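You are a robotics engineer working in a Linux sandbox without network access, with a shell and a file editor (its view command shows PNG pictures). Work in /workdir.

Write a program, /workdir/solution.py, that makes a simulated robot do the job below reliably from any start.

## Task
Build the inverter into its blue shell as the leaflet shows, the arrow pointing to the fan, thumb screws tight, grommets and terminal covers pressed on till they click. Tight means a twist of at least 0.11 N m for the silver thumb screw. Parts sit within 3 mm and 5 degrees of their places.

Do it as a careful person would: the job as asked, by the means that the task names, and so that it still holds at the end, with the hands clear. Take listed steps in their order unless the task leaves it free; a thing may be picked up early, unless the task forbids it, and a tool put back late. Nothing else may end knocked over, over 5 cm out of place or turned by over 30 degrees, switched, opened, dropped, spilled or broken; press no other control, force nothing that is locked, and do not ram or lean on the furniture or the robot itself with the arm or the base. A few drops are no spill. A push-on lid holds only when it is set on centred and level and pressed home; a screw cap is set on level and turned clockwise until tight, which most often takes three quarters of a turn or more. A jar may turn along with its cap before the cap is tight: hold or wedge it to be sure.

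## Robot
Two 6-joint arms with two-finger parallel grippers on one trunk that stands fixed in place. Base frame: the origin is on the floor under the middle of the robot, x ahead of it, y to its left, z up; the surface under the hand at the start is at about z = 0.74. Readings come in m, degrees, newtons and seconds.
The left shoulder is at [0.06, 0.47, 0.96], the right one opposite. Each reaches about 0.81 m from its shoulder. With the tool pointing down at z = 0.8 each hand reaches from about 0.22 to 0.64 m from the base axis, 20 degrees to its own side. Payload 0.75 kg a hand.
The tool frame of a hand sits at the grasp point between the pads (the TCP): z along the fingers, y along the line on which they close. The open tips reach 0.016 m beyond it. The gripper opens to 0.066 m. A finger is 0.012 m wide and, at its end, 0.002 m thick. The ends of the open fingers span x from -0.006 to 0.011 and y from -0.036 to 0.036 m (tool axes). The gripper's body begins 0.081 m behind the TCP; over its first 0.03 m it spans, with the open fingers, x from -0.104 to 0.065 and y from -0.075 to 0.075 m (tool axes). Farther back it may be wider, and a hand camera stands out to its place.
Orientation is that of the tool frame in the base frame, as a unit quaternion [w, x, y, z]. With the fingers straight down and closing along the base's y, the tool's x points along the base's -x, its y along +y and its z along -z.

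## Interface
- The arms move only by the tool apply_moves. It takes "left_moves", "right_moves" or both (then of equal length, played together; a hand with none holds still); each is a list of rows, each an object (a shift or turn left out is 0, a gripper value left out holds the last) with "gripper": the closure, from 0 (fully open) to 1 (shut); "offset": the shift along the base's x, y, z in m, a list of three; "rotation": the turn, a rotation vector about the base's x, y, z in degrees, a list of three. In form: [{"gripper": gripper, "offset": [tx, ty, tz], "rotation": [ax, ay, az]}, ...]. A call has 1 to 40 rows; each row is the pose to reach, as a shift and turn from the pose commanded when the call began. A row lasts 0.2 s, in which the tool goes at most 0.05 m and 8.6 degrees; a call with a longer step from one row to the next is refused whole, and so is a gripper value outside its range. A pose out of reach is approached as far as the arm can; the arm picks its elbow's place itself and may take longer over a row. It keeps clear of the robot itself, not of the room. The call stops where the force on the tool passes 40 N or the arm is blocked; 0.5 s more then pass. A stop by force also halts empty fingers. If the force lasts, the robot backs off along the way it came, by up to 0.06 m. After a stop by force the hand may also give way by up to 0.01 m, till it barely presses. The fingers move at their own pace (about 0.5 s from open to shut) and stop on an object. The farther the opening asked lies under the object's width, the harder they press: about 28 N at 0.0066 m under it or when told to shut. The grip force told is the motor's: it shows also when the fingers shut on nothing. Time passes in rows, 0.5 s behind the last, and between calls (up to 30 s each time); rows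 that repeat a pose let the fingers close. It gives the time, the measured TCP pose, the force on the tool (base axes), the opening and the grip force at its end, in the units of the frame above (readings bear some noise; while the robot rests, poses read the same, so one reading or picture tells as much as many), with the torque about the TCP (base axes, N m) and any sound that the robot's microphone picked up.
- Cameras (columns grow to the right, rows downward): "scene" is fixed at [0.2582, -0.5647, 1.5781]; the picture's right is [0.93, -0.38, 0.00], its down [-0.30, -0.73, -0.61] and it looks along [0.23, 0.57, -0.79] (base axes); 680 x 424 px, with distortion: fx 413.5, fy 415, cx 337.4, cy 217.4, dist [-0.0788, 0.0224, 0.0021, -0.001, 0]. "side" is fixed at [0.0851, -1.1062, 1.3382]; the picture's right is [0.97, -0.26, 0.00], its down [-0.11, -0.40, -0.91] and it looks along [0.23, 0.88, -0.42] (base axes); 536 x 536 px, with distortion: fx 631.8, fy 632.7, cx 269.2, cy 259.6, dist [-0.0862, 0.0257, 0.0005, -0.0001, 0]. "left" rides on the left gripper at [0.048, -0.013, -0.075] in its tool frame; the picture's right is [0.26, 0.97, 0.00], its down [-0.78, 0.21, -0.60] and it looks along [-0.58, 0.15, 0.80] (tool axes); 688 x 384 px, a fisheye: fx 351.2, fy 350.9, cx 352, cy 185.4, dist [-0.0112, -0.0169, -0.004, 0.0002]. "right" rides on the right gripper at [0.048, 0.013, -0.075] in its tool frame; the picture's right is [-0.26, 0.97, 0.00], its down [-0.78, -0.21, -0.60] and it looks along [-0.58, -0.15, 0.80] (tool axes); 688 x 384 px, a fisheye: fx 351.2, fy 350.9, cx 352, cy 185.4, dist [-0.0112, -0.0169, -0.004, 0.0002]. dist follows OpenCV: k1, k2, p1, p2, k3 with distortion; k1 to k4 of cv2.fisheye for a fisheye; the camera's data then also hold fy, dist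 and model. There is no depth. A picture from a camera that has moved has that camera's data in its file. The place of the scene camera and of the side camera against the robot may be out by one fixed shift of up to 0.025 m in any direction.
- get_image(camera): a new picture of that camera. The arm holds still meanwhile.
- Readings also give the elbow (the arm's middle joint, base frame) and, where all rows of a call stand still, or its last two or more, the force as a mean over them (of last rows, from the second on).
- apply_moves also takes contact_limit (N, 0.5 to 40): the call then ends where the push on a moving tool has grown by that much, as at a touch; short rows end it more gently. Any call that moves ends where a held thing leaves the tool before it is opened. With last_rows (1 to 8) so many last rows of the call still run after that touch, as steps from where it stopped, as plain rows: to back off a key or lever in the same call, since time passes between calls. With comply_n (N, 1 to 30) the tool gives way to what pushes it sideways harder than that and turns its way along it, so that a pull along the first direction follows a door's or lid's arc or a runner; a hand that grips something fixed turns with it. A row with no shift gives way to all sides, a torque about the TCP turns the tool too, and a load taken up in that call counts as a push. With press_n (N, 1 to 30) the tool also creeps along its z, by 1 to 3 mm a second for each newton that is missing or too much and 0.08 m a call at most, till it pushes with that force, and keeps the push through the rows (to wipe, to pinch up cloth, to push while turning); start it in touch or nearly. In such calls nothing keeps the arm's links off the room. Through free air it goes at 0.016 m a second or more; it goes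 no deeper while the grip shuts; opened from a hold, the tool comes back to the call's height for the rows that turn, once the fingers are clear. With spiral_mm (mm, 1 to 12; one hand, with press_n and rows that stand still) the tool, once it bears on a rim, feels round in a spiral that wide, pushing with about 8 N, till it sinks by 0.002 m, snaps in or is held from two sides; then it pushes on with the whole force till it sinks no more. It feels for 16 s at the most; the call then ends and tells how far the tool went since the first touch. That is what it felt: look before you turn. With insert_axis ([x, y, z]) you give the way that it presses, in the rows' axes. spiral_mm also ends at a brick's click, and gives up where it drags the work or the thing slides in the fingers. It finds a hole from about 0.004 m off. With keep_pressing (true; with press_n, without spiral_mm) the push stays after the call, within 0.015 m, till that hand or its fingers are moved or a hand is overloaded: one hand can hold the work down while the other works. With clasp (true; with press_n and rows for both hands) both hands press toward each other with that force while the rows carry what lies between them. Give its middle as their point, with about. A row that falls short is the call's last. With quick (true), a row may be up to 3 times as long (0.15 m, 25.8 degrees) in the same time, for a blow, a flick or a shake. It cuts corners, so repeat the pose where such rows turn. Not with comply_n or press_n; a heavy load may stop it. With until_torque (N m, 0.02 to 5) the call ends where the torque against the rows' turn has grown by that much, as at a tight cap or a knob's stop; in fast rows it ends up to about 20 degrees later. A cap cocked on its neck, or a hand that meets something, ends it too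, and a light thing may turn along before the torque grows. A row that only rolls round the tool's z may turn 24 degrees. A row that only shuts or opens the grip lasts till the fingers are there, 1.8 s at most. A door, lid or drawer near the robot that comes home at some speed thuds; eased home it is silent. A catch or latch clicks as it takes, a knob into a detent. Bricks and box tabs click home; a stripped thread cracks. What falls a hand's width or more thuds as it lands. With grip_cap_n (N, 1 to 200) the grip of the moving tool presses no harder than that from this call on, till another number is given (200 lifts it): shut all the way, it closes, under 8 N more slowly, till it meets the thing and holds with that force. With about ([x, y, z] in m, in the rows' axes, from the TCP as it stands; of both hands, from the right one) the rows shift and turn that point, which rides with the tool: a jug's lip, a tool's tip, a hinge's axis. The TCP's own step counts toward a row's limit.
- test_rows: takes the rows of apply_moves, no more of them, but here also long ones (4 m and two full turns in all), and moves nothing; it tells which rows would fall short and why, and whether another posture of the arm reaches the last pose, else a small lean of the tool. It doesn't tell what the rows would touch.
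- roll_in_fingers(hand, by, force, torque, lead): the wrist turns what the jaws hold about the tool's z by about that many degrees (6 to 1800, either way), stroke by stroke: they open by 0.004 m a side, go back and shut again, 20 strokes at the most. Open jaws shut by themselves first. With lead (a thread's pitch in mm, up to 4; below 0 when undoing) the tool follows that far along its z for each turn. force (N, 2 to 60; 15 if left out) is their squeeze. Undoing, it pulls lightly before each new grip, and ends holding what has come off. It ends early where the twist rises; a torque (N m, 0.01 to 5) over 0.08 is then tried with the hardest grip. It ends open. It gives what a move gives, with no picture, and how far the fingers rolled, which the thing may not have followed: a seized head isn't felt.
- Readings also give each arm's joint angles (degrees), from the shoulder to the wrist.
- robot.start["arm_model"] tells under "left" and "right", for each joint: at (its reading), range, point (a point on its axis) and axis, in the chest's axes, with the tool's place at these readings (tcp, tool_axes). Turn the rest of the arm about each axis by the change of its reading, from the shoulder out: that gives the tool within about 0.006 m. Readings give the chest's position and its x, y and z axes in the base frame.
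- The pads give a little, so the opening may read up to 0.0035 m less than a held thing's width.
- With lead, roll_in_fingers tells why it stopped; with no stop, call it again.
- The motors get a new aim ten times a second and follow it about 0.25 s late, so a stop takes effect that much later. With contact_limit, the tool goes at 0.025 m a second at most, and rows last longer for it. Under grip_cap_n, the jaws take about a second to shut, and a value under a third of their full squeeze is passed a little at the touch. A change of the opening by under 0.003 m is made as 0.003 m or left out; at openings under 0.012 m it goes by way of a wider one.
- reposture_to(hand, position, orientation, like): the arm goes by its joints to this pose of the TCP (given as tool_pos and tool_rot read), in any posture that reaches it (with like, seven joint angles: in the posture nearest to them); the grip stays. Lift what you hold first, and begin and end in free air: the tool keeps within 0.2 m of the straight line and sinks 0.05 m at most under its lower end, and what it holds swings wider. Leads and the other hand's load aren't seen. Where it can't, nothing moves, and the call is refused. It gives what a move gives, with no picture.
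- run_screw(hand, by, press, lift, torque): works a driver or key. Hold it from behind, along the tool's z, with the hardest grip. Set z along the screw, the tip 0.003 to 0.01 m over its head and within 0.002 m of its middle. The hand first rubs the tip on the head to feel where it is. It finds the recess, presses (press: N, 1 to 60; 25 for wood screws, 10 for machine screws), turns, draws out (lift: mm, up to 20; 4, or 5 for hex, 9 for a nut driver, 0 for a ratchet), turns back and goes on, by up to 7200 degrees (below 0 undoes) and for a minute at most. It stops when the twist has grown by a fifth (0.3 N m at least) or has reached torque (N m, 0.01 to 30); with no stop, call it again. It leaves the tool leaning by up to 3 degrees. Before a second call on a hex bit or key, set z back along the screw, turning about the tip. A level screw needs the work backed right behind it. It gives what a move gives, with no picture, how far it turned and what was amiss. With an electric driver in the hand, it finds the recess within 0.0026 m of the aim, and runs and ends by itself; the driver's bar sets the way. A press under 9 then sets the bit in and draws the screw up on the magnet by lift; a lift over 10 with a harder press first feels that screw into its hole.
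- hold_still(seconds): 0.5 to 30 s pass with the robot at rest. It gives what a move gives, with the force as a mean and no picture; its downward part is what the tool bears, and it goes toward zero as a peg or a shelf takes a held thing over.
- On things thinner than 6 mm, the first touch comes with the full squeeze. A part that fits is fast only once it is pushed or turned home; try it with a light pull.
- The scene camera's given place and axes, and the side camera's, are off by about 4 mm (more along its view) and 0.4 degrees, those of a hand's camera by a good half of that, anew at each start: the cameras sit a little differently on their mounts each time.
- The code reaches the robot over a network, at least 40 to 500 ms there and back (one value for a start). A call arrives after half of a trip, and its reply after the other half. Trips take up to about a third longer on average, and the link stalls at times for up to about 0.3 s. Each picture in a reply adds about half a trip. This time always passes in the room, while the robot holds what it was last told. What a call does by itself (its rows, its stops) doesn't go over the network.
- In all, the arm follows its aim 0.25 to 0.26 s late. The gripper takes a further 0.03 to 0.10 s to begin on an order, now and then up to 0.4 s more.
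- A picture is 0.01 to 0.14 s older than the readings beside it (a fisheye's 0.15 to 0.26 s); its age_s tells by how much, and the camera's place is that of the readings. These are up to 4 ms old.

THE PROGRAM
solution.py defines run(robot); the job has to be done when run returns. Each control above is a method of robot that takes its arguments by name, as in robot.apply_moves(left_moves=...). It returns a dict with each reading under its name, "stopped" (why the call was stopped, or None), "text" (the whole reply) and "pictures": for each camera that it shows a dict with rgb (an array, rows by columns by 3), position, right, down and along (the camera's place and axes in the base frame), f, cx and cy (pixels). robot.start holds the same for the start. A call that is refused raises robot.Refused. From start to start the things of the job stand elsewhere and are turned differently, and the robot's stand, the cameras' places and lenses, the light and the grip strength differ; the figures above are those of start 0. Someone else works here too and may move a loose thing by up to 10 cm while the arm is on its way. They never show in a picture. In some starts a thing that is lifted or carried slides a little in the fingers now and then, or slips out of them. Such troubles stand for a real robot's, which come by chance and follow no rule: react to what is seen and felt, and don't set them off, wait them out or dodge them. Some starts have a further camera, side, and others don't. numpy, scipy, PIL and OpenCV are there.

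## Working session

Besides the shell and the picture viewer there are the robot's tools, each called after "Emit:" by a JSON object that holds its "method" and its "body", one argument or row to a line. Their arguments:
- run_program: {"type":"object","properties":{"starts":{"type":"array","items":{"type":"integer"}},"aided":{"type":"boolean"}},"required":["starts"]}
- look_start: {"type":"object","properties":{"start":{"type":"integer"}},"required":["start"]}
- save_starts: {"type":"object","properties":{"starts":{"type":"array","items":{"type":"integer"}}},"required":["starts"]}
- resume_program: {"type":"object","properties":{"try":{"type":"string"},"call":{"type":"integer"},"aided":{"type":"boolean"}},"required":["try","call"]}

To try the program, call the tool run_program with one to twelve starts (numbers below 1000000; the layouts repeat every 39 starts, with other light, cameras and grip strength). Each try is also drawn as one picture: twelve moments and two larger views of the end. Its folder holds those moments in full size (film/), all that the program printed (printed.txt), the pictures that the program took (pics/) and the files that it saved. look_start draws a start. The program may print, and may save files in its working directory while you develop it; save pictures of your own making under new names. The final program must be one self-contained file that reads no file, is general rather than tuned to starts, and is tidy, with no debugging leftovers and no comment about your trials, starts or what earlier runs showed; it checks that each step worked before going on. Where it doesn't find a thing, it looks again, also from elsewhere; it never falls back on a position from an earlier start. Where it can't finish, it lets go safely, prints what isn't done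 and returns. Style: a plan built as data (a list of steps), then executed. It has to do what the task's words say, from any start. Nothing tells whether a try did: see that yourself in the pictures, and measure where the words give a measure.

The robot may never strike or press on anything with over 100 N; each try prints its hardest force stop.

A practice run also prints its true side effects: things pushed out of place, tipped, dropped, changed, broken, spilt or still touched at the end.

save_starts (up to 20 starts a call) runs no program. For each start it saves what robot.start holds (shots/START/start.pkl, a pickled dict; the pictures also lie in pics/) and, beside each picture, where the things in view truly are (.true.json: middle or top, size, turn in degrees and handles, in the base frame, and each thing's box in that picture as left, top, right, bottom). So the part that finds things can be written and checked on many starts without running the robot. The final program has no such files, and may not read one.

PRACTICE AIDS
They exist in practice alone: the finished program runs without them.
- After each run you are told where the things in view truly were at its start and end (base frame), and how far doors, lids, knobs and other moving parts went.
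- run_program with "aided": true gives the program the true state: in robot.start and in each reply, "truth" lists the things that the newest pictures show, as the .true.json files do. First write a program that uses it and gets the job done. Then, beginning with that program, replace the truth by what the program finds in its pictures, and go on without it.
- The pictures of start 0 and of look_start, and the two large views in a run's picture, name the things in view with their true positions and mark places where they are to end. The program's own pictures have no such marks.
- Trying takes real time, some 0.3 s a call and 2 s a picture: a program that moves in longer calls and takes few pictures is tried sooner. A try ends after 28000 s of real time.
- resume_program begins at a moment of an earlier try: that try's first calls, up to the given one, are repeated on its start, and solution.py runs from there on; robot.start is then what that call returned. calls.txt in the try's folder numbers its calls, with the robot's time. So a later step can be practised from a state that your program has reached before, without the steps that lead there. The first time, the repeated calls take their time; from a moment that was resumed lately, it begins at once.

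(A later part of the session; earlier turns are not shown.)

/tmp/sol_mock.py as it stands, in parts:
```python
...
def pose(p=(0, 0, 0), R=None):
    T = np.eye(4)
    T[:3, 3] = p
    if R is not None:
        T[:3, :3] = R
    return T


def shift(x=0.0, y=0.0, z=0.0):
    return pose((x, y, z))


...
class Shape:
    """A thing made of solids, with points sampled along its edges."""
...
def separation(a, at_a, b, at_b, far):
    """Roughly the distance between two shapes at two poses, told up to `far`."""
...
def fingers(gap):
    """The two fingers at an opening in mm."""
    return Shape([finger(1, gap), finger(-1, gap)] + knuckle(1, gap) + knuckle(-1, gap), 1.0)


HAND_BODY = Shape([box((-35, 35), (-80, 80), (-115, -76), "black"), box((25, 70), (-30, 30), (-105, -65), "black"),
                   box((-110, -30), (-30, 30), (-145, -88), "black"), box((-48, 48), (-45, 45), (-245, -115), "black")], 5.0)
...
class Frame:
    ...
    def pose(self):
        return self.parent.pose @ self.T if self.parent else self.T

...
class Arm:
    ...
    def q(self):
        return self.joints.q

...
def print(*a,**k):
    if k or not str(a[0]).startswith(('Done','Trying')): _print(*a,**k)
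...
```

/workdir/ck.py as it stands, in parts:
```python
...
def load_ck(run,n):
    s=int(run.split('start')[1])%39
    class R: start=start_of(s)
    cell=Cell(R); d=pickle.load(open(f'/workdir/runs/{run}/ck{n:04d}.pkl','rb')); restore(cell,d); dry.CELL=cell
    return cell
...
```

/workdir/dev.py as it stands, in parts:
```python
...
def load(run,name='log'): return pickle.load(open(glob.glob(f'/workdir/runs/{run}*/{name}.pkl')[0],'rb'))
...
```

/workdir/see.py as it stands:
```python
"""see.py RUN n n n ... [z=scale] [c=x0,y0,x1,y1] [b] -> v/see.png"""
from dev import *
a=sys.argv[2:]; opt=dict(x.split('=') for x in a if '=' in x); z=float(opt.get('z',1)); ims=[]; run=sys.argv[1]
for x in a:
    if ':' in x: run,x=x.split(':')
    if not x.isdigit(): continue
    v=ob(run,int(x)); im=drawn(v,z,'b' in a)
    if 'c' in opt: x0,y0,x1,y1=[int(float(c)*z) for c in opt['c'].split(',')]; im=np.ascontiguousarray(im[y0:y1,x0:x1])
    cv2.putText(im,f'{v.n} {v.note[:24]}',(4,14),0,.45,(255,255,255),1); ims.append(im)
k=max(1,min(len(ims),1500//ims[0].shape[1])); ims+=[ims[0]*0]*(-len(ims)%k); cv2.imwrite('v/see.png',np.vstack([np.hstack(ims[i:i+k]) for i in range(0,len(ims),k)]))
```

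```bash
cd /workdir && PYTHONPATH=$PYTHONPATH:. python see.py 058_start263 288 289 290 284 && cat ck.py | head -30
```

```text
"""offline restore of a run's checkpoint: cell=load_ck('040_start21',1624)"""
from dry import *
import dev,dry
_src=open('/workdir/exp/hook.py').read(); _a=_src.index('def _names'); _b=_src.index('def checkpoint'); _c=_src.index('def restore'); _d=_src.index("@around(None,'stand_case')")
COUNT=[0]; CALLS={}
exec(_src[_a:_b]+_src[_c:_d])
def load_ck(run,n):
    s=int(run.split('start')[1])%39
    class R: start=start_of(s)
    cell=Cell(R); d=pickle.load(open(f'/workdir/runs/{run}/ck{n:04d}.pkl','rb')); restore(cell,d); dry.CELL=cell
    return cell
def remaining(cell): return [st for st in PLAN if free_seats(cell,st)]
def go(cell,steps=None):
    LOG.clear(); PICS.clear(); snap(cell,'start'); st=Stances(cell); steps=steps or remaining(cell); t0=time.time()
    try:
        while steps:
            step=steps[0]; stand_case(cell,st,steps)
            try: leg=fetch(cell,step)
            except NoWay:
                LOG.append('NOWAY'); st.barred.append((step,cell.one(LOWER).pose))
                if len(st.barred)>4: raise
                continue
            T=leg.site.host.pose@leg.place; q=leg.arm.joints_for(T@leg.grasp.T)
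            LOG.append(f"{step.kind.name[:3] if not step.kind is SCREW else 'scr'}{leg.arm.side[0].upper()}{slant(leg.grasp) or ''}:{eff(leg,leg.pick):.1f},{eff(leg,T):.1f}(sh{q[1]:.0f} el{q[2]:.0f})")
            th=leg.thing; th.put(leg.site.host,leg.place,doubt(1,1)); th.rest=None; th.seat=leg.site.seat
            if not free_seats(cell,step): steps.pop(0)
    except Trouble as e: LOG.append('TROUBLE '+str(e))
    print(f'{time.time()-t0:.0f}s',' '.join(LOG),flush=True)
    snap(cell,'end'); P=PICS[:11]+PICS[11:][-1:]; P+=[P[0]*0]*(-len(P)%4); cv2.imwrite('v/ck.png',np.vstack([np.hstack(P[i:i+4]) for i in range(0,len(P),4)]))
if __name__=='__main__':
```

View /workdir/v/see.png

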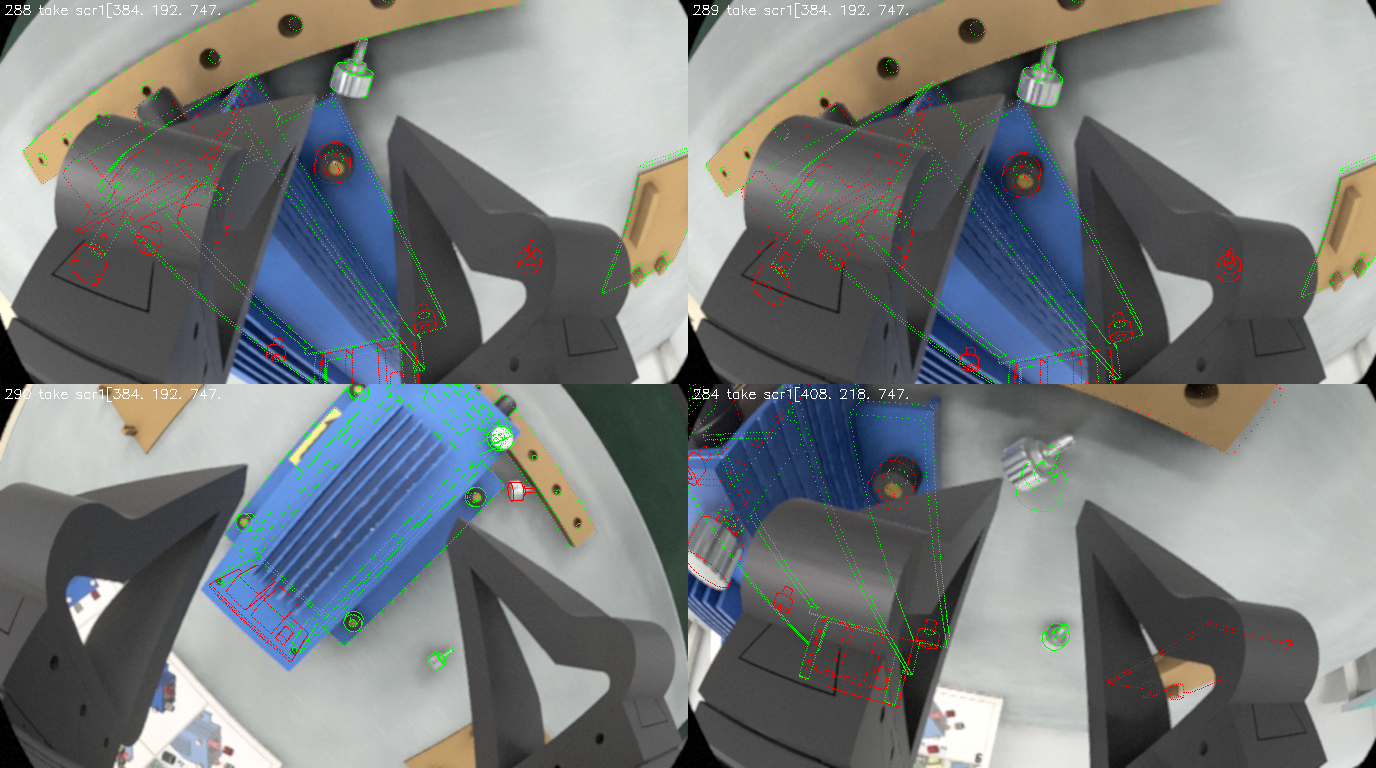

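```bash
cd /workdir && ls runs/058_start263 | grep -v -E "^(o|ck)[0-9]" ; sed -n 1141,1150p runs/058_start263/calls.txt | cut -c1-400; cat > /tmp/a.py <<'EOF'
from ck import *
import pickle
cell=load_ck('058_start263',1140)
d=pickle.load(open('runs/058_start263/o289.pkl','rb'))
T=d['tool']@shift(z=0.015)
print(T.round(3), d['gap'])
for t in cell.things:
    for sh,nm in ((fingers(25),'fing'),(HAND_BODY,'body')):
        s=separation(sh,T,t.shape,t.pose,0.04)
        if s<0.04: print(t.name,nm,round(s*1e3,1),(t.middle*1e3).round(),t.seat is not None)
for x in d['truth']: print(x['name'],x['centre'],x['yaw'],x['tilt'])
EOF
PYTHONPATH=$PYTHONPATH:. python /tmp/a.py
```

```text
calls.txt
film
film.png
log.txt
nudges.txt
pics
printed.txt
solution.py
steers.txt
1141 2065.7 s apply_moves
1142 2065.7 s get_image
1143 2069.0 s apply_moves
1144 2069.0 s get_image
1145 2071.4 s apply_moves
1146 2072.2 s reposture_to
1147 2075.8 s apply_moves
1148 2079.7 s apply_moves
1149 2079.7 s get_image
1150 2086.2 s apply_moves
[[-0.83  0.55  0.    0.39]
 [ 0.55  0.83 -0.    0.19]
 [-0.   -0.   -1.    0.77]
 [ 0.    0.    0.    1.  ]] 24.5
lower shell fing 6.0 [498. 122. 776.] False
lower shell body 37.5 [498. 122. 776.] False
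upper shell fing 6.0 [498. 122. 791.] True
upper shell body 37.5 [498. 122. 791.] True
liner fing 27.0 [497. 123. 745.] True
circuit board fing 19.7 [499. 121. 772.] True
fan end fing 9.4 [381. 107. 771.] True
strip fing 4.9 [361. 126. 747.] False
thermal pad fing 21.1 [473. 147. 797.] True
grommet fing 18.8 [420. 173. 750.] True
thumb screw fing 5.0 [393. 146. 802.] True
thumb screw body 36.0 [393. 146. 802.] True
thumb screw fing 6.2 [384. 192. 747.] False
thumb screw body 37.1 [402.  72. 802.] True
blue lower shell [0.497, 0.116, 0.769] 7.0 0
pale green insulating liner [0.497, 0.116, 0.745] 7.0 0
tested circuit board [0.497, 0.115, 0.771] 96.0 0
pink thermal pad [0.472, 0.141, 0.797] -174.0 0
blue finned upper shell [0.497, 0.116, 0.791] -173.0 0
black fan end [0.381, 0.102, 0.771] -83.0 88
black outlet end [0.602, 0.127, 0.77] 97.0 88
black rubber grommet [0.42, 0.168, 0.75] 136.0 0
silver thumb screw [0.523, 0.259, 0.747] 179.0 90
black rubber grommet [0.559, 0.184, 0.75] -140.0 0
silver thumb screw [0.392, 0.141, 0.803] -168.0 0
black rubber grommet [0.573, 0.063, 0.75] 23.0 0
silver thumb screw [0.384, 0.188, 0.747] 58.0 90
black rubber grommet [0.434, 0.047, 0.75] -7.0 0
silver thumb screw [0.401, 0.067, 0.803] 168.0 0
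black terminal cover [0.352, -0.338, 0.749] 84.0 0
```

```bash
cd /workdir && tail -12 runs/058_start263/steers.txt | awk '{printf "%s %s | ",$1,$2; for(i=3;i<=NF;i++){printf "%.1f ",$i; if((i-2)%6==0)printf "| "}; print ""}'; cat > /tmp/a.py <<'EOF'
from ck import *
import pickle
for n in (288,289,290,291,292,294,295):
    d=pickle.load(open(f'runs/058_start263/o{n}.pkl','rb')); print(n,d['tool'][:3,3].round(4),d['tool'][:3,2].round(3),d['time'])
cell=load_ck('058_start263',1140)
d=pickle.load(open('runs/058_start263/o289.pkl','rb'))
for dz in (0,.01,.025):
  T=d['tool']@shift(z=dz)
  for t in cell.things:
    for k,sol in enumerate(fingers(25).solids):
        s=separation(Shape([sol]) if 0 else fingers(25),T,t.shape,t.pose,0.04)
    if s<0.012: print(dz,t.name,round(s*1e3,1))
print([(a.side,a.q.round(0),a.tool.pose[:3,3].round(3)) for a in cell.arms])
EOF
PYTHONPATH=$PYTHONPATH:. python /tmp/a.py; ls runs/058_start263/film
```

```text
left - | 30.0 38.4 59.8 26.1 79.1 59.1 | 10.0 24.0 -28.1 12.0 2.8 25.6 | 0.1 0.2 -0.1 -0.0 0.1 0.3 | 0.0 -0.3 0.1 -0.2 0.1 -0.0 | 0.0 0.1 0.1 0.0 -0.0 0.0 | 
left - | 40.8 30.3 98.4 0.5 50.5 8.5 | 4.2 0.6 16.7 -9.9 -16.6 -19.8 | 0.1 0.2 0.1 -0.0 -0.1 -0.2 | 0.1 -0.2 0.1 -0.2 0.1 0.1 | 0.0 0.1 0.1 0.0 -0.0 0.0 | 
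left - | 41.0 33.5 98.5 0.9 47.4 8.5 | -0.0 0.5 -0.0 0.1 -0.5 0.0 | -0.1 -1.3 -0.0 0.3 0.8 -1.0 | 0.1 -0.2 0.1 -0.2 0.1 -0.0 | 0.0 0.1 0.1 0.0 -0.0 0.0 | 
left - | 8.0 -14.0 121.0 0.0 73.0 3.1 | -17.5 -24.6 11.9 -0.5 13.6 -1.5 | -0.4 0.1 0.1 0.1 -0.1 -0.3 | 0.1 -0.2 0.1 -0.2 0.1 -0.0 | 0.0 0.1 0.1 0.0 -0.0 0.0 | 
left - | 30.0 38.4 59.8 26.1 79.1 59.1 | 10.2 23.9 -27.9 11.8 2.8 25.7 | -0.0 0.5 -0.8 -0.0 0.3 0.2 | -0.0 -0.2 0.2 -0.2 0.0 -0.1 | 0.0 0.1 0.1 0.0 -0.0 0.0 | 
left - | 40.9 30.3 98.4 0.6 50.6 8.4 | 4.3 0.5 16.9 -9.9 -16.7 -19.8 | 0.2 -0.2 0.6 -0.0 -0.2 -0.0 | -0.0 0.2 -0.5 -0.2 0.2 -0.0 | 0.0 0.1 0.1 0.0 -0.0 0.0 | 
left - | 40.9 33.5 98.5 0.8 47.4 8.4 | -0.0 0.6 -0.1 0.0 -0.5 0.0 | -0.2 -1.1 -0.3 0.4 1.0 -1.1 | 0.0 0.2 0.0 -0.2 0.1 -0.1 | 0.0 0.1 0.1 0.0 -0.0 0.0 | 
left - | 8.0 -14.0 121.0 0.0 73.0 2.9 | -17.4 -24.6 11.8 -0.5 13.7 -1.6 | -0.1 -0.4 0.2 -0.0 -0.1 -0.1 | 0.0 0.2 0.0 -0.2 0.1 -0.1 | 0.0 0.1 0.1 0.0 -0.0 0.0 | 
left - | 29.9 38.5 59.6 26.1 79.2 59.0 | 10.0 24.2 -28.1 11.9 2.9 25.7 | 0.1 -0.2 0.0 -0.0 -0.0 0.1 | 0.0 -0.1 0.1 -0.2 0.1 -0.1 | 0.0 0.1 0.1 0.0 -0.0 0.0 | 
left - | 40.9 30.3 98.4 0.5 50.6 8.3 | 4.3 0.7 16.7 -10.0 -16.6 -19.8 | 0.0 0.1 0.4 -0.0 -0.3 -0.3 | 0.0 -0.2 0.1 -0.2 0.1 -0.0 | 0.0 0.1 0.1 0.0 -0.0 0.0 | 
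left - | 41.0 33.5 98.6 0.8 47.2 8.5 | 0.0 0.5 -0.0 0.1 -0.5 0.1 | -0.1 -0.7 -0.2 0.4 1.1 -1.3 | 0.0 -0.2 0.2 -0.2 -0.0 -0.1 | 0.0 0.1 0.1 0.0 -0.0 0.0 | 
left - | 8.0 -14.0 121.0 0.0 73.0 2.5 | -17.5 -25.0 11.9 -0.5 13.6 -1.4 | -0.0 -0.0 0.0 -0.1 0.0 0.0 | 0.0 -0.2 0.2 -0.2 -0.0 -0.1 | 0.0 0.1 0.1 0.0 -0.0 0.0 | 
288 [0.39 0.19 0.8 ] [-0.01  0.01 -1.  ] 2065.7
289 [0.39 0.19 0.79] [ 0. -0. -1.] 2069.0
290 [0.48 0.13 0.93] [-0.17 -0.39 -0.91] 2079.7
291 [0.39 0.19 0.8 ] [-0.01  0.01 -1.  ] 2086.2
292 [0.4  0.19 0.79] [ 0. -0. -1.] 2089.6
294 [0.39 0.19 0.8 ] [-0.    0.01 -1.  ] 2106.8
295 [0.39 0.19 0.79] [-0. -0. -1.] 2110.2
0 lower shell 9.5
0 upper shell 9.5
0 thumb screw 10.0
0.01 lower shell 6.9
0.01 upper shell 6.9
0.01 fan end 10.3
0.01 strip 9.1
0.01 thumb screw 5.9
0.01 thumb screw 9.2
0.025 lower shell 3.4
0.025 upper shell 3.4
0.025 fan end 6.8
0.025 strip 2.1
0.025 thumb screw 1.9
0.025 thumb screw 4.4
[('left', array([ 27.,  27., 109.,  41.,  44.,  75.]), array([0.39, 0.2 , 0.81])), ('right', array([  8., -14., 121.,   0.,  73., -43.]), array([ 0.34, -0.43,  0.98]))]
00_0s.png
01_50s.png
02_141s.png
03_229s.png
04_370s.png
05_568s.png
06_873s.png
07_1083s.png
08_1337s.png
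09_1645s.png
10_2131s.png
11_2394s.png
```

```bash
cd /workdir && python -c "
import cv2
im=cv2.imread('runs/058_start263/film/10_2131s.png'); print(im.shape)
cv2.imwrite('v/a.png',cv2.resize(im,None,fx=1400/im.shape[1],fy=1400/im.shape[1],interpolation=cv2.INTER_CUBIC))"
```

```text
(400, 640, 3)
```

View /workdir/v/a.png

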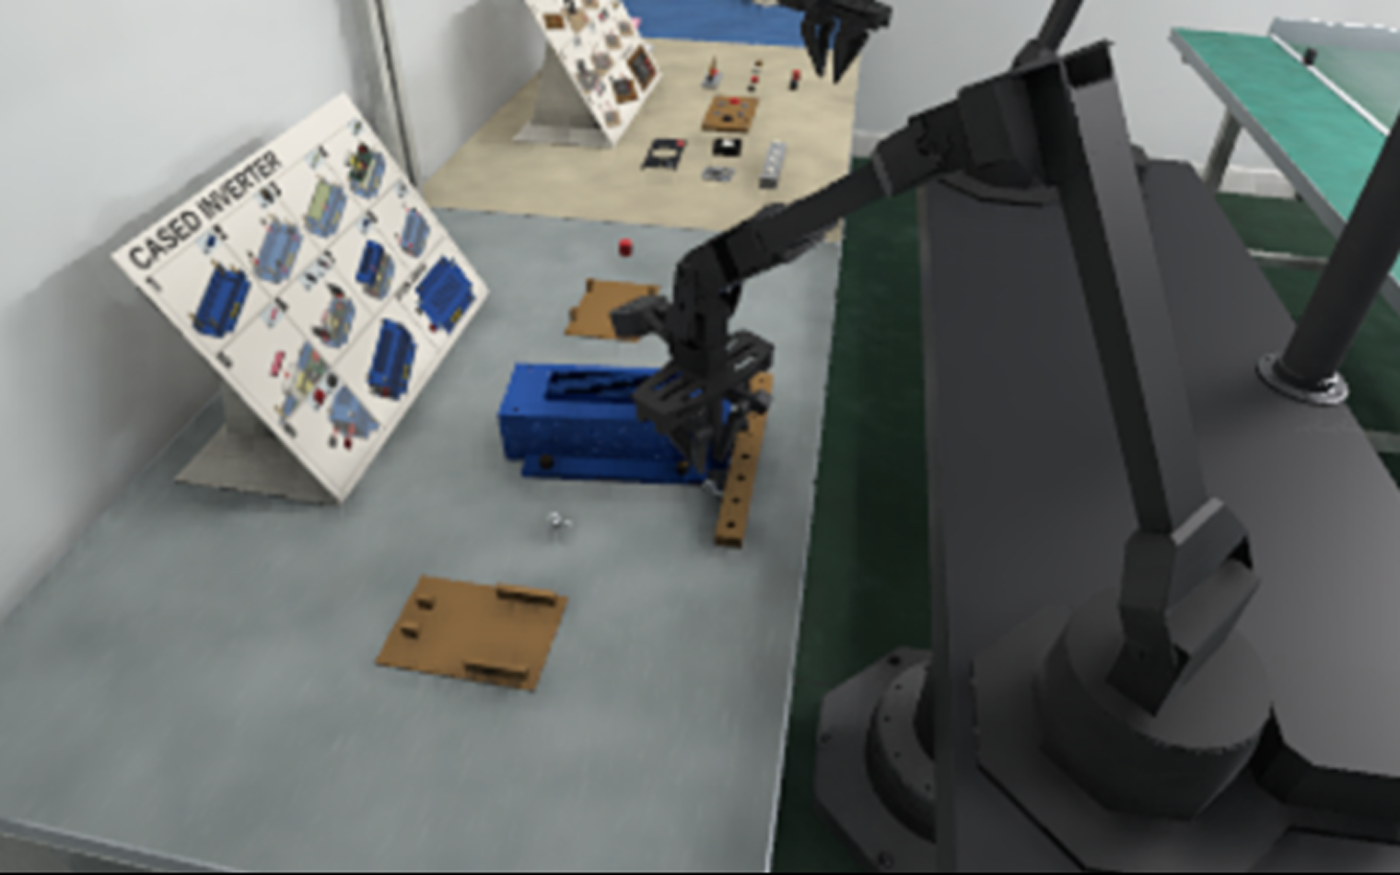

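```bash
cd /workdir && sed -n '268,352p' runs/058_start248/log.txt | grep -v CHECKPOINT | cut -c1-215
```

```text
 o102 r low:0.92/0.1 strip:0.98/1.7 | 
 o103 r low:0.94/0.1 strip:0.99/0.3 | 
 s n=0 left=0.60 [ 0.3  1.3  1.8 -0.  -0.1 -0. ]
  entered 0.0 [ 0.6  1.6  1.3  0.1 -0.1 -0. ] F [ 3.5  4.7 -3.9] gap 3.6
 o104 r low:0.92/0.6 strip:0.98/0.1 | 
  sunk True [ 1.   1.7  1.4  0.4 -0.2 -0. ] F [ 0.5  1.3 -0.9] gap 3.6
 o105 r low:0.76/2.6 strip:0.99/1.4 liner:0.51/1.1 gro0:0.75/0.7 | 
  result low True [ 0.8  1.   0.3  0.   0.1 -0. ] true[482. -55. 769.] y-104.0 t0
== t=807 c=343 cpu=121 take gro3[ 380. -331.  749.] y0 t0 right tilt 0 w 15 q [ 25.5  24.5 119.8  -3.8  33.7  53.2]
 o106 r gro3:0.68/0.9 low:0.91/4.0 up:0.98/2.8 rack:0.67/1.8 | blk:0.21(91)
 o107 r gro3:0.58/0.4 up:0.92/0.7 | blk:0.39(90)
 s n=2 left=0.54 [-0.  -0.5  0.3 -0.   0.  -0.1]
   TROUBLE ('the fingers did not shut on the grommet as they should',) @ close_in < pick < fetch < carry_out < run
 o108 r low:0.79/0.6 strip:1.00/1.6 rack:0.95/1.1 fan:0.50/0.8 gro1:0.89/1.1 | scr0:0.24(173)
  located low[481. -61. 770.] y-105 t0 -> low[481. -61. 770.] y-105 t0 true[482. -55. 769.] y-104.0 t0
== t=841 c=356 cpu=123 plan
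== t=841 c=356 cpu=126 take gro3[ 380. -331.  749.] y60 t0 right tilt 0 w 15 q [  26.4   23.9  121.3   -3.6   32.1 -125.7]
 o109 r gro3:0.51/2.3 low:0.80/1.6 up:0.87/1.1 rack:0.94/0.7 red:0.99/1.7 scr2:0.75/2.4 | fan:0.03(98) blk:0.13(62)
 o110 r gro3:0.49/0.1 low:0.79/0.2 up:0.79/0.3 rack:0.95/0.2 red:0.92/0.2 scr2:0.59/0.3 | fan:0.00(46) blk:0.08(62)
 s n=0 left=0.93 [-0.6 -0.7 -0.7 -0.1  0.2 -0.1]
   TROUBLE ('the fingers did not shut on the grommet as they should',) @ close_in < pick < fetch < carry_out < run
 o111 r low:0.81/1.4 strip:1.00/2.0 rack:0.69/3.2 out:0.34/3.3 gro1:0.82/1.1 gro2:0.78/1.8 | fan:0.13(206) scr0:0.34(172)
  located low[481. -61. 770.] y-105 t0 -> low[481. -61. 770.] y-105 t0 true[482. -55. 769.] y-104.0 t0
== t=877 c=367 cpu=128 plan
== t=877 c=367 cpu=132 take gro3[ 382. -331.  749.] y-120 t0 right tilt 0 w 15 q [ 25.5  24.6 119.8  -3.9  33.1  38.3]
 o112 r gro3:0.72/2.3 low:1.00/2.5 up:0.96/2.1 out:0.35/1.3 | rack:0.09(44) blk:0.26(90)
 o113 r gro3:0.73/2.9 up:0.88/0.3 out:0.70/0.5 | rack:0.02(43) blk:0.14(80)
 s n=0 left=0.28 [-0.2  0.1 -0.2  0.1  0.1 -0.2]
   TROUBLE ('the fingers did not shut on the grommet as they should',) @ close_in < pick < fetch < carry_out < run
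 o114 r low:0.81/0.8 strip:1.00/1.7 rack:0.97/1.0 fan:0.50/0.7 gro1:0.85/1.4 | scr0:0.16(172)
  located low[481. -61. 770.] y-105 t0 -> low[481. -61. 770.] y-105 t0 true[482. -55. 769.] y-104.0 t0
== t=911 c=378 cpu=134 seek gro3
 o115 r low:0.83/1.4 up:0.94/1.9 out:0.57/1.2 | rack:0.28(100) fan:0.29(86) blk:0.29(94)
  search grommet 0.76/184@0.424,-0.232
== t=916 c=380 cpu=135 inspect grommet [ 424.3 -231.8  748.6] 0.0
 o116 r low:0.84/1.3 rack:0.66/1.0 red:0.97/1.9 | fan:0.13(151) out:0.15(107) blk:0.00(14)
 o117 r low:0.74/1.8 strip:0.96/3.3 rack:0.84/1.3 | fan:0.23(230) scr0:0.22(74)
  match grommet 0.79
  fit [0.96] []
  -> gro3[ 425. -231.  748.] y0 t0 true[ 430. -227.  749.] y25.0 t0
  sought gro3[ 425. -231.  748.] y0 t0 true[ 430. -227.  749.] y25.0 t0
== t=926 c=384 cpu=136 plan
== t=926 c=384 cpu=140 take gro3[ 425. -231.  748.] y0 t0 right tilt 0 w 15 q [ 35.5  34.7  99.5  -4.2  43.2 123.6]
 o118 r gro3:0.99/1.4 strip:0.92/1.0 up:0.98/1.0 rack:0.84/0.8 red:0.86/1.0 | fan:0.16(74) blk:0.11(54) scr2:0.34(131)
 o119 r gro3:0.99/0.2 strip:0.74/0.3 up:0.98/0.2 rack:0.91/0.2 red:0.98/0.2 scr2:0.68/0.3 | blk:0.06(52)
 s n=0 left=0.94 [ 0.2  0.9  0.4  0.2 -0.   0.1]
  shut 12.9 [ 0.4  0.5  0.6  0.3 -0.1 -0.1] gro3[ 425. -231.  749.] y-0 t0 true[ 430. -227.  749.] y25.0 t0
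 o120 r gro3:0.93/2.2 strip:0.86/0.7 up:1.00/0.6 rack:0.81/0.2 red:0.93/0.7 | fan:0.15(101) blk:0.00(29) scr2:0.43(129)
  inhand 12.9 [-0.4 -1.5 -2.6  0.6 -0.6 -0. ]
== t=950 c=393 cpu=141 bring gro3 to seat [ 521.1 -144.4  753.3] q [  37.7   56.6   54.5   -3.4   65.9 -129.4]
 o121 r gro3:0.68/0.1 low:0.79/2.5 strip:0.99/1.4 rack:0.52/1.2 | fan:0.20(89) blk:0.12(32) scr0:0.24(153) gro2:0.52(21)
  touch [-0.7 -2.3 -5.6] gro3[ 524. -148.  772.] y-105 t1 true[ 524. -137.  787.] y-81.0 t2
 o122 r low:0.65/2.4 strip:0.99/2.3 rack:0.67/1.3 | gro3:0.36(72) fan:0.04(72) blk:0.00(18) scr0:0.42(139)
 s n=1 left=0.86 [-0.7  0.4  3.5  0.2  0.   0.2]
 o123 r low:0.63/0.3 strip:0.96/0.5 rack:0.81/0.4 | gro3:0.30(70) fan:0.00(60) scr0:0.21(117)
 s n=4 left=0.50 [-1.   0.8  2.8  0.2  0.   0.3]
  entered 0.0084 [ 0.3 -0.5  7.3 -0.1 -0.2  0.4] F [-8.  -5.9 -1.7] gap 13.4
 o124 r gro3:0.42/1.1 low:0.62/0.2 strip:0.93/0.1 rack:0.84/0.4 | fan:0.02(56) scr0:0.29(106)
  rub 2 from 7.6 [ 2.2 -0.8  1.4 -0.2 -0.6  0.1] F [6.3 4.7 9.4] gap 13.4
 o125 r low:0.56/0.3 strip:0.92/0.4 rack:0.74/0.3 | gro3:0.39(69) fan:0.02(52) scr0:0.29(84)
  sunk True [ 2.2 -1.   1.6 -0.2 -0.6  0.1] F [6.3 4.7 9.4] gap 13.4
  press 25 8/14:1.6 10/11:1.4 18/19:0.4 19/23:0.1 8/16:0.5 1/10:5.8 False
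 o126 r gro3:0.98/2.9 low:0.73/0.6 strip:0.97/0.9 rack:0.85/1.4 gro2:0.58/0.7 | fan:0.18(85) scr0:0.18(153)
  result gro3 True [-0.7  1.3  7.5 -0.4 -0.   0. ] TRUEOFF[-2.   5.4  9.8] y19 t0
== t=1015 c=423 cpu=144 poke gro3
 o127 r gro3:0.82/1.8 low:0.87/0.9 strip:0.93/1.9 scr0:0.57/2.0 gro2:0.83/0.4 | scr2:0.32(139)
 o128 r low:0.88/0.8 strip:0.99/1.2 scr0:0.59/1.0 scr2:0.60/1.1 gro2:0.86/1.0 | gro3:0.08(65)
 s n=1 left=0.66 [ 1.  -1.   1.9 -0.1 -0.1 -0.3]
   !! 1052.3 stopped in row 6 (right hand): the force on the tool passed its limit at 41 N (the readings are from after the stop); the commanded pose is now the measured one
   TROUBLE ('the right hand was stopped in row 6 (right hand): the force on the tool passed its limit at 41 N (the readings are from after the stop); the commanded pose is now the measured one',) @ play < spy < push
  press 60 6/10:6.9 11/13:3.6 8/9:-7.0 23/23:-8.2 26/27:-8.4 30/31:-8.6 5/12:-8.0 False
 o129 r low:0.73/0.7 strip:0.99/0.8 up:1.00/1.2 rack:0.56/0.8 out:0.91/0.9 scr0:0.49/0.6 gro2:0.79/0.6 | gro3:0.05(97) fan:0.08(180) scr2:0.40(120)
 o130 r low:0.75/2.6 strip:0.94/1.7 rack:0.74/2.1 fan:0.32/2.1 | gro3:0.05(96) scr0:0.42(43) gro1:0.11(46)
 o131 r low:0.76/1.2 strip:0.96/1.1 rack:0.78/1.9 scr3:0.63/1.4 gro2:0.81/1.6 | gro3:0.06(96) fan:0.21(209) scr0:0.29(95)
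  result gro3 False [-1.4  2.9  7.7 -0.6 -0.   0. ] TRUEOFF[-2.5 28.  -0.2] y-14 t90
   TROUBLE ('the grommet is not to be seen in its place',) @ confirm < press_home < carry_out < run < <module> < _run_code < _run_module_as_main
 o132 r low:0.80/1.4 strip:1.00/0.8 rack:0.97/1.9 fan:0.48/1.7 gro1:0.81/1.5 | scr0:0.25(178)
  located low[480. -60. 770.] y-105 t0 -> low[480. -60. 770.] y-105 t0 true[482. -55. 769.] y-104.0 t0
```

```bash
cd /workdir && sed -n '353,484p' runs/058_start248/log.txt | grep -v CHECKPOINT | grep -v -E "^ (s n|o[0-9])" | cut -c1-215; grep -n -E "inspect (grommet|black)|search (grommet|black)|-> (gro|blk)|surveyed" runs/058_start248/log.txt | head -30 | cut -c1-250
```

```text
== t=1080 c=449 cpu=149 seek gro3
  search grommet 0.85/177@0.552,-0.151
== t=1084 c=451 cpu=149 inspect grommet [ 547.8 -149.   747.5] 0.0
  match grommet 0.84
  fit [0.76] []
  -> gro3[ 549. -149.  747.] y61 t89 true[ 552. -142.  748.] y-118.0 t90
  sought gro3[ 549. -149.  747.] y61 t89 true[ 552. -142.  748.] y-118.0 t90
== t=1094 c=455 cpu=151 plan
== t=1094 c=455 cpu=156 take gro0[543. 114. 749.] y0 t1 left tilt -15 w 15 q [36.3 54.  60.7 -3.4 52.9 26.6]
  shut 12.9 [-1.1  0.2  1.  -0.  -0.8 -0. ] gro0[543. 114. 749.] y75 t1 true[540. 119. 749.] y-104.0 t0
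  inhand 12.9 [ 0.2 -1.2 -3.2 -1.4 -0.3 -0.1]
== t=1129 c=469 cpu=157 bring gro0 to bench [375.    0.  752.7] q [ 51.3  48.6  70.8  14.1  52.1 -43.1]
  entered 0.0 [ 2.4  0.1 -0.3  0.4  0.1  0.1] F [-2.4  3.9 -0.3] gap 12.9
  sunk True [ 2.1  0.1 -0.5  0.5  0.1  0.2] F [-2.4  3.9 -0.3] gap 12.9
  result gro0 True [ 2.8  0.5 -1.5  0.1  0.1 -0. ] true[378.   5. 749.] y-151.0 t0
== t=1150 c=480 cpu=160 take gro0[378.   1. 747.] y0 t0 right tilt 0 w 15 q [ 58.2  57.3  53.7  -4.   65.8 131.4]
  shut 12.8 [ 0.5  0.   0.6 -0.2  0.2 -0.2] gro0[378.   1. 749.] y15 t0 true[378.   5. 749.] y-151.0 t0
  inhand 12.8 [-0.4 -1.2 -2.8  0.3 -0.5 -0.1]
== t=1176 c=490 cpu=161 bring gro0 to seat [ 522.  -143.8  753.5] q [38.  57.9 52.2 -5.3 66.9 51.5]
  touch [0.2 0.5 1.1] gro0[ 519. -150.  765.] y75 t0 true[ 526. -134.  795.] y-90.0 t1
  entered 0.0084 [-0.1 -0.   8.2 -0.2 -0.4  0.2] F [9.1 4.9 0.3] gap 13.3
  rub 2 from 7.2 [-0.6  0.2  4.4 -0.   0.3  0.2] F [-3.5 -3.6  7.4] gap 13.3
  sunk True [-0.6 -0.2  4.5  0.1  0.2  0.2] F [-3.5 -3.6  7.4] gap 13.3
   !! 1226.0 heard: snap
  press 25 3/6:4.4 10/12:3.0 12/13:2.1 18/26:-0.7 7/13:-0.5 -1/10:2.0 True
  located low[481. -60. 770.] y-105 t0 -> low[481. -60. 770.] y-105 t0 true[482. -54. 769.] y-104.0 t0
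== t=1239 c=522 cpu=165 plan
== t=1239 c=522 cpu=169 take low[481. -60. 770.] y-105 t0 right tilt -30 w 3 q [ 34.8  48.2  77.2  30.3  33.7 -67. ]
  shut 3.1 [-1.2  0.5  0.2 -0.3 -0.  -0.1] low[481. -60. 770.] y-105 t0 true[482. -54. 769.] y-104.0 t0
  inhand 3.1 [ 1.4  1.  -2.8  2.9  0.3 -0.3]
== t=1267 c=533 cpu=171 bring low to bench [390.  20. 740.] q [ 70.5  48.   77.3 -40.3  51.  105.3]
  entered 0.0 [-0.2 -5.3  9.4  0.3 -0.4  2.4] F [-4.  -3.2  8.8] gap 3.2
  sunk False [-1.4 -4.  10.1 -0.2  0.4  0.9] F [ 1.4 -0.6  4.1] gap 3.2
  entered 0.0 [ 4.1 -1.6  7.4 -0.1 -5.4  2. ] F [-3.9 -3.5  8.1] gap 3.2
  sunk False [-0.4 -3.4  9.1  0.2  0.3  0.7] F [-1.3  1.9  7.1] gap 3.2
  entered 0.0 [-0.1 -5.2  7.9  1.  -2.2  1.7] F [-1.9  0.4  6.6] gap 3.2
  sunk False [-1.8 -4.5 10.4 -0.2  0.3  0.6] F [ 0.8 -2.8  4.7] gap 3.2
   TROUBLE ('the lower shell does not go in',) @ work_in < insert < put_down < shift_part < stand_case < carry_out < run
== t=1316 c=555 cpu=173 put back low [ 11.9   0.6 -10.2   2.7 -15.9   1.1]
== t=1316 c=555 cpu=173 bring low to bench [475.  25. 740.] q [ 64.2  52.   77.2 -67.3  40.9 109.1]
  entered 0.0 [-2.3 -3.2  3.5  0.5  0.4  0.5] F [-0.5  1.7 -3.1] gap 2.9
  sunk False [-1.9 -2.4  6.  -0.5  0.3  0.2] F [-2.3 -7.5 -2.5] gap 2.7
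  entered 0.0 [-0.5 -2.2  1.2 -0.6  0.7  1.5] F [-1.5 -1.  -4.1] gap 2.7
  sunk True [-2.3 -2.4  0.7 -0.   0.3  0.4] F [ 5.1  7.6 -7. ] gap 2.7
  result low True [-4.6 -1.3  0.1  0.1  0.1 -0. ] true[482.  33. 769.] y-179.0 t0
  located low[480.  26. 770.] y180 t0 -> low[481.  27. 769.] y180 t0 true[482.  33. 769.] y-179.0 t0
== t=1363 c=579 cpu=177 plan
== t=1363 c=579 cpu=181 take scr0[377. -75. 748.] y172 t90 right tilt -90 w 13.6 q [ 54.6  47.5  74.8  -4.3  54.8 -29.2]
  shut 13.4 [ 0.1  0.1 -0.1 -0.1  0.3 -0.3] scr0[377. -75. 748.] y169 t90 true[379. -70. 747.] y-101.0 t90
  inhand 13.4 [-0.3 -1.3  1.9 -4.5  0.6  0.1]
== t=1393 c=590 cpu=183 bring scr0 to bench [260.  -50.  747.4] q [  69.3   38.1   93.7  -10.3   43.  -107.8]
  entered 0.0 [-0.4 -1.4 -2.3 -0.4  0.3 -0.3] F [ 1.4  2.6 -0.7] gap 13.4
  sunk True [ -0.8  -1.5  -4.7  -0.4 -10.   -0.9] F [ 1.4  2.6 -0.7] gap 13.4
== t=1413 c=600 cpu=183 seek scr0
  search thumb screw 0.55/110@0.262,-0.053 0.43/64@0.234,-0.007 0.14/25@0.235,-0.094
== t=1416 c=602 cpu=184 inspect thumb screw [268.8 -53.  747.4] -0.0
  match thumb screw 0.48
  fit [0.65] []
  -> scr0[267. -54. 747.] y-93 t90 true[269. -52. 747.] y-90.0 t90
  sought scr0[267. -54. 747.] y-93 t90 true[269. -52. 747.] y-90.0 t90
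== t=1432 c=607 cpu=189 take low[482.  27. 769.] y180 t0 left tilt 15 w 3 q [  45.7   51.4   65.7  -10.6   54.9 -125.5]
  shut 4.1 [-1.2  0.7 -1.6  0.1  0.3  0.4] low[483.  27. 770.] y180 t0 true[482.  33. 769.] y-179.0 t0
  inhand 3.7 [-0.7 -2.  -3.3 -5.9  1.   0.8]
== t=1463 c=619 cpu=191 bring low to bench [390.  20. 740.] q [  49.4   40.8   87.4   -2.2   39.1 -140. ]
   TROUBLE ('the lower shell has left the fingers',) @ check_load < approach < insert < put_down < shift_part < stand_case < carry_out
FAILED grommet enough
STEP grommet 1474
== t=1474 c=623 cpu=192 seek low
45:  search black cover 0.33/97@0.387,-0.326 0.19/139@0.335,0.017 0.10/84@0.545,0.119 -0.10/-92@0.375,-0.039 -0.17/-135@0.432,-0.233
46:== t=126 c=47 cpu=29 inspect black cover [ 387.2 -326.1  749.4] -0.0
50:  -> blk[ 374. -331.  749.] y0 t0 true[ 385. -324.  749.] y-108.0 t0
51:  search grommet 0.56/328@0.546,0.118 0.43/211@0.340,0.017 0.29/182@0.374,-0.040 0.57/80@0.389,-0.329 0.27/151@0.430,-0.235 0.24/115@0.323,0.003 0.14/19@0.457,-0.166
52:== t=130 c=49 cpu=31 inspect grommet [545.6 117.8 748.6] 0.0
56:  -> gro0[545. 117. 749.] y-0 t0 true[540. 119. 749.] y-104.0 t0
57:== t=140 c=52 cpu=32 inspect grommet [339.8  17.1 748.6] 0.0
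61:  -> gro1[342.  18. 750.] y0 t0 true[336.  19. 749.] y-108.0 t0
62:== t=145 c=54 cpu=33 inspect grommet [374.2 -40.2 748.6] 0.0
66:  -> gro2[376. -35. 748.] y0 t0 true[370. -34. 749.] y-92.0 t0
67:== t=148 c=56 cpu=33 inspect grommet [ 387.2 -325.   747.5] 0.0
74:  -> gro3[ 377. -333.  749.] y0 t0 true[ 430. -227.  749.] y25.0 t0
104:== t=207 c=75 cpu=40 surveyed low[484. -60. 769.] y-85 t0 up[ 373. -471.  761.] y-1 t0 liner[480. 243. 759.] y89 t1 board[343. 293. 765.] y116 t0 fan[ 516. -258.  772.] y179 t2 out[ 513. -329.  771.] y-1 t3 rack[ 514. -292.  748.] y179 t0 stand[5
306:  search grommet 0.76/184@0.424,-0.232
307:== t=916 c=380 cpu=135 inspect grommet [ 424.3 -231.8  748.6] 0.0
312:  -> gro3[ 425. -231.  748.] y0 t0 true[ 430. -227.  749.] y25.0 t0
355:  search grommet 0.85/177@0.552,-0.151
356:== t=1084 c=451 cpu=149 inspect grommet [ 547.8 -149.   747.5] 0.0
361:  -> gro3[ 549. -149.  747.] y61 t89 true[ 552. -142.  748.] y-118.0 t90
574:  search grommet 0.91/196@0.294,-0.193 0.28/70@0.303,-0.168
575:== t=1730 c=734 cpu=228 inspect grommet [ 294.2 -197.4  747.5] 0.0
580:  -> gro3[ 295. -197.  747.] y-176 t90 true[ 299. -195.  747.] y5.0 t90
```

```bash
cd /workdir && cat src/k_survey.py
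```

```text
# ---------------------------------------------------------------- looking over the bench

TOUR = [(0.28, 0.46), (0.28, 0.26), (0.28, 0.06), (0.47, 0.06), (0.47, 0.26), (0.47, 0.46), (0.65, 0.4), (0.65, 0.22), (0.63, 0.04)]
HOLDERS = {RACK: FAN, STAND: LINER}
WHOLE_BENCH = (0.48, 0.0), (0.31, 0.58)
FARTHEST = 0.78  # from a shoulder, at which anything could be taken


def calibrate(cell):
    """Find how each camera sits on its hand, and park the arms."""
    for arm in cell.arms:
        seen = arm.sight_fingers(cell.robot.start["pictures"][arm.side])
        arm.swing_to(PARKED)
        if not (seen or arm.sight_fingers(arm.picture())):
            raise Trouble("the %s camera does not show its fingers" % arm.side)


def tour(cell):
    """Pictures of the whole bench, from each hand over its own half."""
    views = []
    for arm, (x, y) in itertools.product(cell.arms, TOUR):
        with suppress(Blind):
            views.append(cell.look_at((x, -y * arm.chain.sense, TABLE), 0.25, arms=[arm]))
    return views


def revisit(cell, views, things):
    """Measure things in earlier pictures, which also tells better where those were taken from."""
    present = [arm.reply for arm in cell.arms]
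    for view in views:
        view.arm.read(view.reply)
        cell.measure_in(view, things)
    for arm, reply in zip(cell.arms, present):
        arm.read(reply)
    for view in views:
        view.T = view.arm.chain.forward(view.q + view.arm.joints.offset) @ view.arm.camera.T


def supports(cell, kind):
    """The large things on which a kind of thing would show if it had fallen there."""
    paint = kind.shape.paints[0]
    return [t for t in cell.things if not (t.lost or t.kind.small or paint in t.shape.paints)
            and (paint != "silver" or t.shape.paints[0] in ("blue", "wood")) or not t.watched]


def known(cell, kind, atop=False):
    """What is not to be mistaken for a kind of thing: all that has been found, but for what it may lie on, and what is round the bench."""
    holder = STRIP if kind.small else {LINER: STAND, PAD: STAND, FAN: RACK, OUTLET: RACK}.get(kind)
    beyond = [(shape, shift(x=-0.014) @ T) for shape, T in cell.bounds[:1] if kind not in (LOWER, UPPER)]
    return cell.scenery(supports(cell, kind) if atop else cell.all(holder))[:-1] + beyond + cell.decoys


def oriented(views, thing, T):
    """A pose or its reverse, whichever the pictures show the thing's marks for; if they do not, as it was facing before."""
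    def marks(T):
        places, half, paint = thing.kind.marks
        return sum(Chart(p, half * MM, MM).share(views, paint).mean() for p in apply(T, np.array(places) * MM)) + 0.02 * T[:3, 0] @ thing.facing

    return max(spins(T, 2), key=marks) if thing.kind.marks else T


def likeliest(views, shape, rests, spot, hidden, level):
    """The match for a thing whose paint does not tell how it lies. Of each rest's match and its reverse, the edges tell the true one."""
    def cover(one):
        spread = carried(pose(R=one.T[:3, :3].T), doubt([2.5, 2.5, one.rest.rise], [one.rest.lean, one.rest.lean, 6]))
        return sum(fit_shape(view, shape, one.T, spread, (20, 14, 10, 6, 4, 2, 2)).cover for view in views) + one.score / 2

    found = list(filter(None, (match(views, shape, [rest], spot, hidden, level) for rest in rests)))
    reverses = [one._replace(T=pose(one.T[:3, 3], turn(Z, 180)[:3, :3] @ one.T[:3, :3])) for one in found if one.rest.lying]
    return max(found + reverses, key=cover, default=None)


def inspect(cell, thing, kind, spot, level):
    """Look closely whether a lost thing lies at a spot, and how; from another side too if one picture leaves doubt."""
    views, rests, strip = [], [*kind.rests, *kind.fallen * bool(thing.haunts)], cell.one(STRIP)
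    vague = thing.kind is PAD or len(rests) > len(kind.rests)
    if thing.kind is SCREW and strip.shape.depth(apply(inv(strip.pose), [np.r_[spot[:2], TABLE + 0.007]]))[0] < 0:
        rests, level = SCREW.rests[1:], 0
    if thing.kind is PAD:  # with nothing to lean on, it lies flat
        alone = min(shape.depth(apply(inv(T), [np.r_[spot[:2], TABLE]]))[0] for shape, T in cell.scenery()) > 0.035
        rests = rests[:1] if alone and not cell.one(STAND).lost else rests[1:]
    with suppress(Blind):
        while len(views) < 2:
            views.append(cell.look_at(spot, 0.14 + 0.8 * kind.shape.radius, unlike=views[0] if views else None))
            found = (likeliest if vague else match)(views, kind.shape, rests, spot, known(cell, thing.kind, level > 0), level)
            if found is None or found.score < kind.sure or vague and len(views) == 1:
                continue
            thing.lie(oriented(views, thing, found.T), found.rest, 2, 10)
            if level or thing.haunts and not kind.small and thing.kind is not LOWER:
                thing.loosen(thing.leeway([0, 0, 4], [5, 5, 0]))
            cell.measure_in(views[-1], cell.riders(thing), [thing])
            doubtful = len(views) == 1 and found.score < 0.65
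            if max([fit.cover for fit in views[-1].fits.values()], default=0) > kind.least + (0.3 if doubtful else 0.1):
                return
            thing.lose()
            thing.haunts.pop()


def find(cell, views, kind, centre, half):
    """Look for the lost things of a kind in an area of some pictures, then on top of other things. Tells whether all have been found."""
    lost = [t for t in cell.all(kind) if t.lost]
    whole = replace(kind, shape=joined(cell.riders(lost[0])), rests=kind.rests[:1] if kind is SCREW else kind.rests)
    for atop in (False, True):
        below = [(t.shape, t.pose) for t in supports(cell, kind) if atop]
        for found in search(views, whole, centre, half, known(cell, kind, atop), len(lost), below) if lost else ():
            if lost and found.score > kind.sure / 2 and min(norm((found.T[:3, 3] - arm.chain.shoulder)[:2]) for arm in cell.arms) < FARTHEST:
                inspect(cell, lost[0], whole, apply(found.T, kind.shape.middle), found.level)
                lost = [t for t in lost if t.lost]
    return not lost


def seek(cell, thing):
    """Find a lost thing again: near where it last was, or else anywhere on the bench. Tells whether it was found."""
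    views = []
    for spot in [np.r_[haunt[:2], TABLE] for haunt in thing.haunts[:-3:-1]]:
        for k in range(2):
            with suppress(Blind):
                views.append(cell.look_at(spot, 0.26, unlike=views[-1] if k and views else None))
                if find(cell, views, thing.kind, spot, 0.13):
                    return True
    views += tour(cell)
    if cell.decoys and find(cell, views, thing.kind, *WHOLE_BENCH):
        return True
    cell.decoys.clear()
    return find(cell, views, thing.kind, *WHOLE_BENCH)


def make_out(cell, views, thing):
    """Find a large thing in some pictures; a holder, under what it holds. The red terminal tells the fan end from the other one."""
    def worth(found):
        red = Chart(apply(found.T, (0.0271, -0.013, 0.047)), 0.005, MM).share(views, "red").mean() if thing.kind is FAN else 0
        return -found.gain * max(found.score, 0) * (0.2 + red)

    held = [t.middle for t in cell.all(HOLDERS.get(thing.kind))]
    for found in sorted(search(views, thing.kind, *((held[0], 0.08) if held else WHOLE_BENCH), known(cell, thing.kind)), key=worth)[:1]:
        if found.score > thing.kind.sure:
            T = min(spins(found.T, 2), key=lambda T: apply(inv(T), held[0])[1]) if held else oriented(views, thing, found.T)
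            thing.lie(T, found.rest, 10, 5)


def survey(cell):
    """Find all things: the large ones, by which the cameras are placed, then the small ones."""
    views = tour(cell)
    for kinds in ((LOWER, UPPER, LINER), (BOARD, FAN, OUTLET, RACK, STAND, STRIP)):
        cell.bounds = find_bounds(views)
        things = [cell.add(kind) for kind in kinds]
        for thing in filter(lambda thing: thing.lost, things * 2):
            make_out(cell, views, thing)
        revisit(cell, views, things)
        for thing in things:
            if not (thing.lost or thing.kind in HOLDERS or any(thing in view.fits for view in views)):
                thing.lose()
    for thing in filter(lambda thing: thing.lost, cell.things):
        with suppress(Trouble):
            if thing.kind in HOLDERS:
                make_out(cell, views, thing)
            elif not find(cell, views, thing.kind, *WHOLE_BENCH):
                seek(cell, thing)
    for kind in (PAD, RED_COVER, BLACK_COVER, GROMMET, SCREW):
        for _ in range(kind.count):
            cell.add(kind)
        with suppress(Trouble):
            find(cell, views, kind, *WHOLE_BENCH)
```

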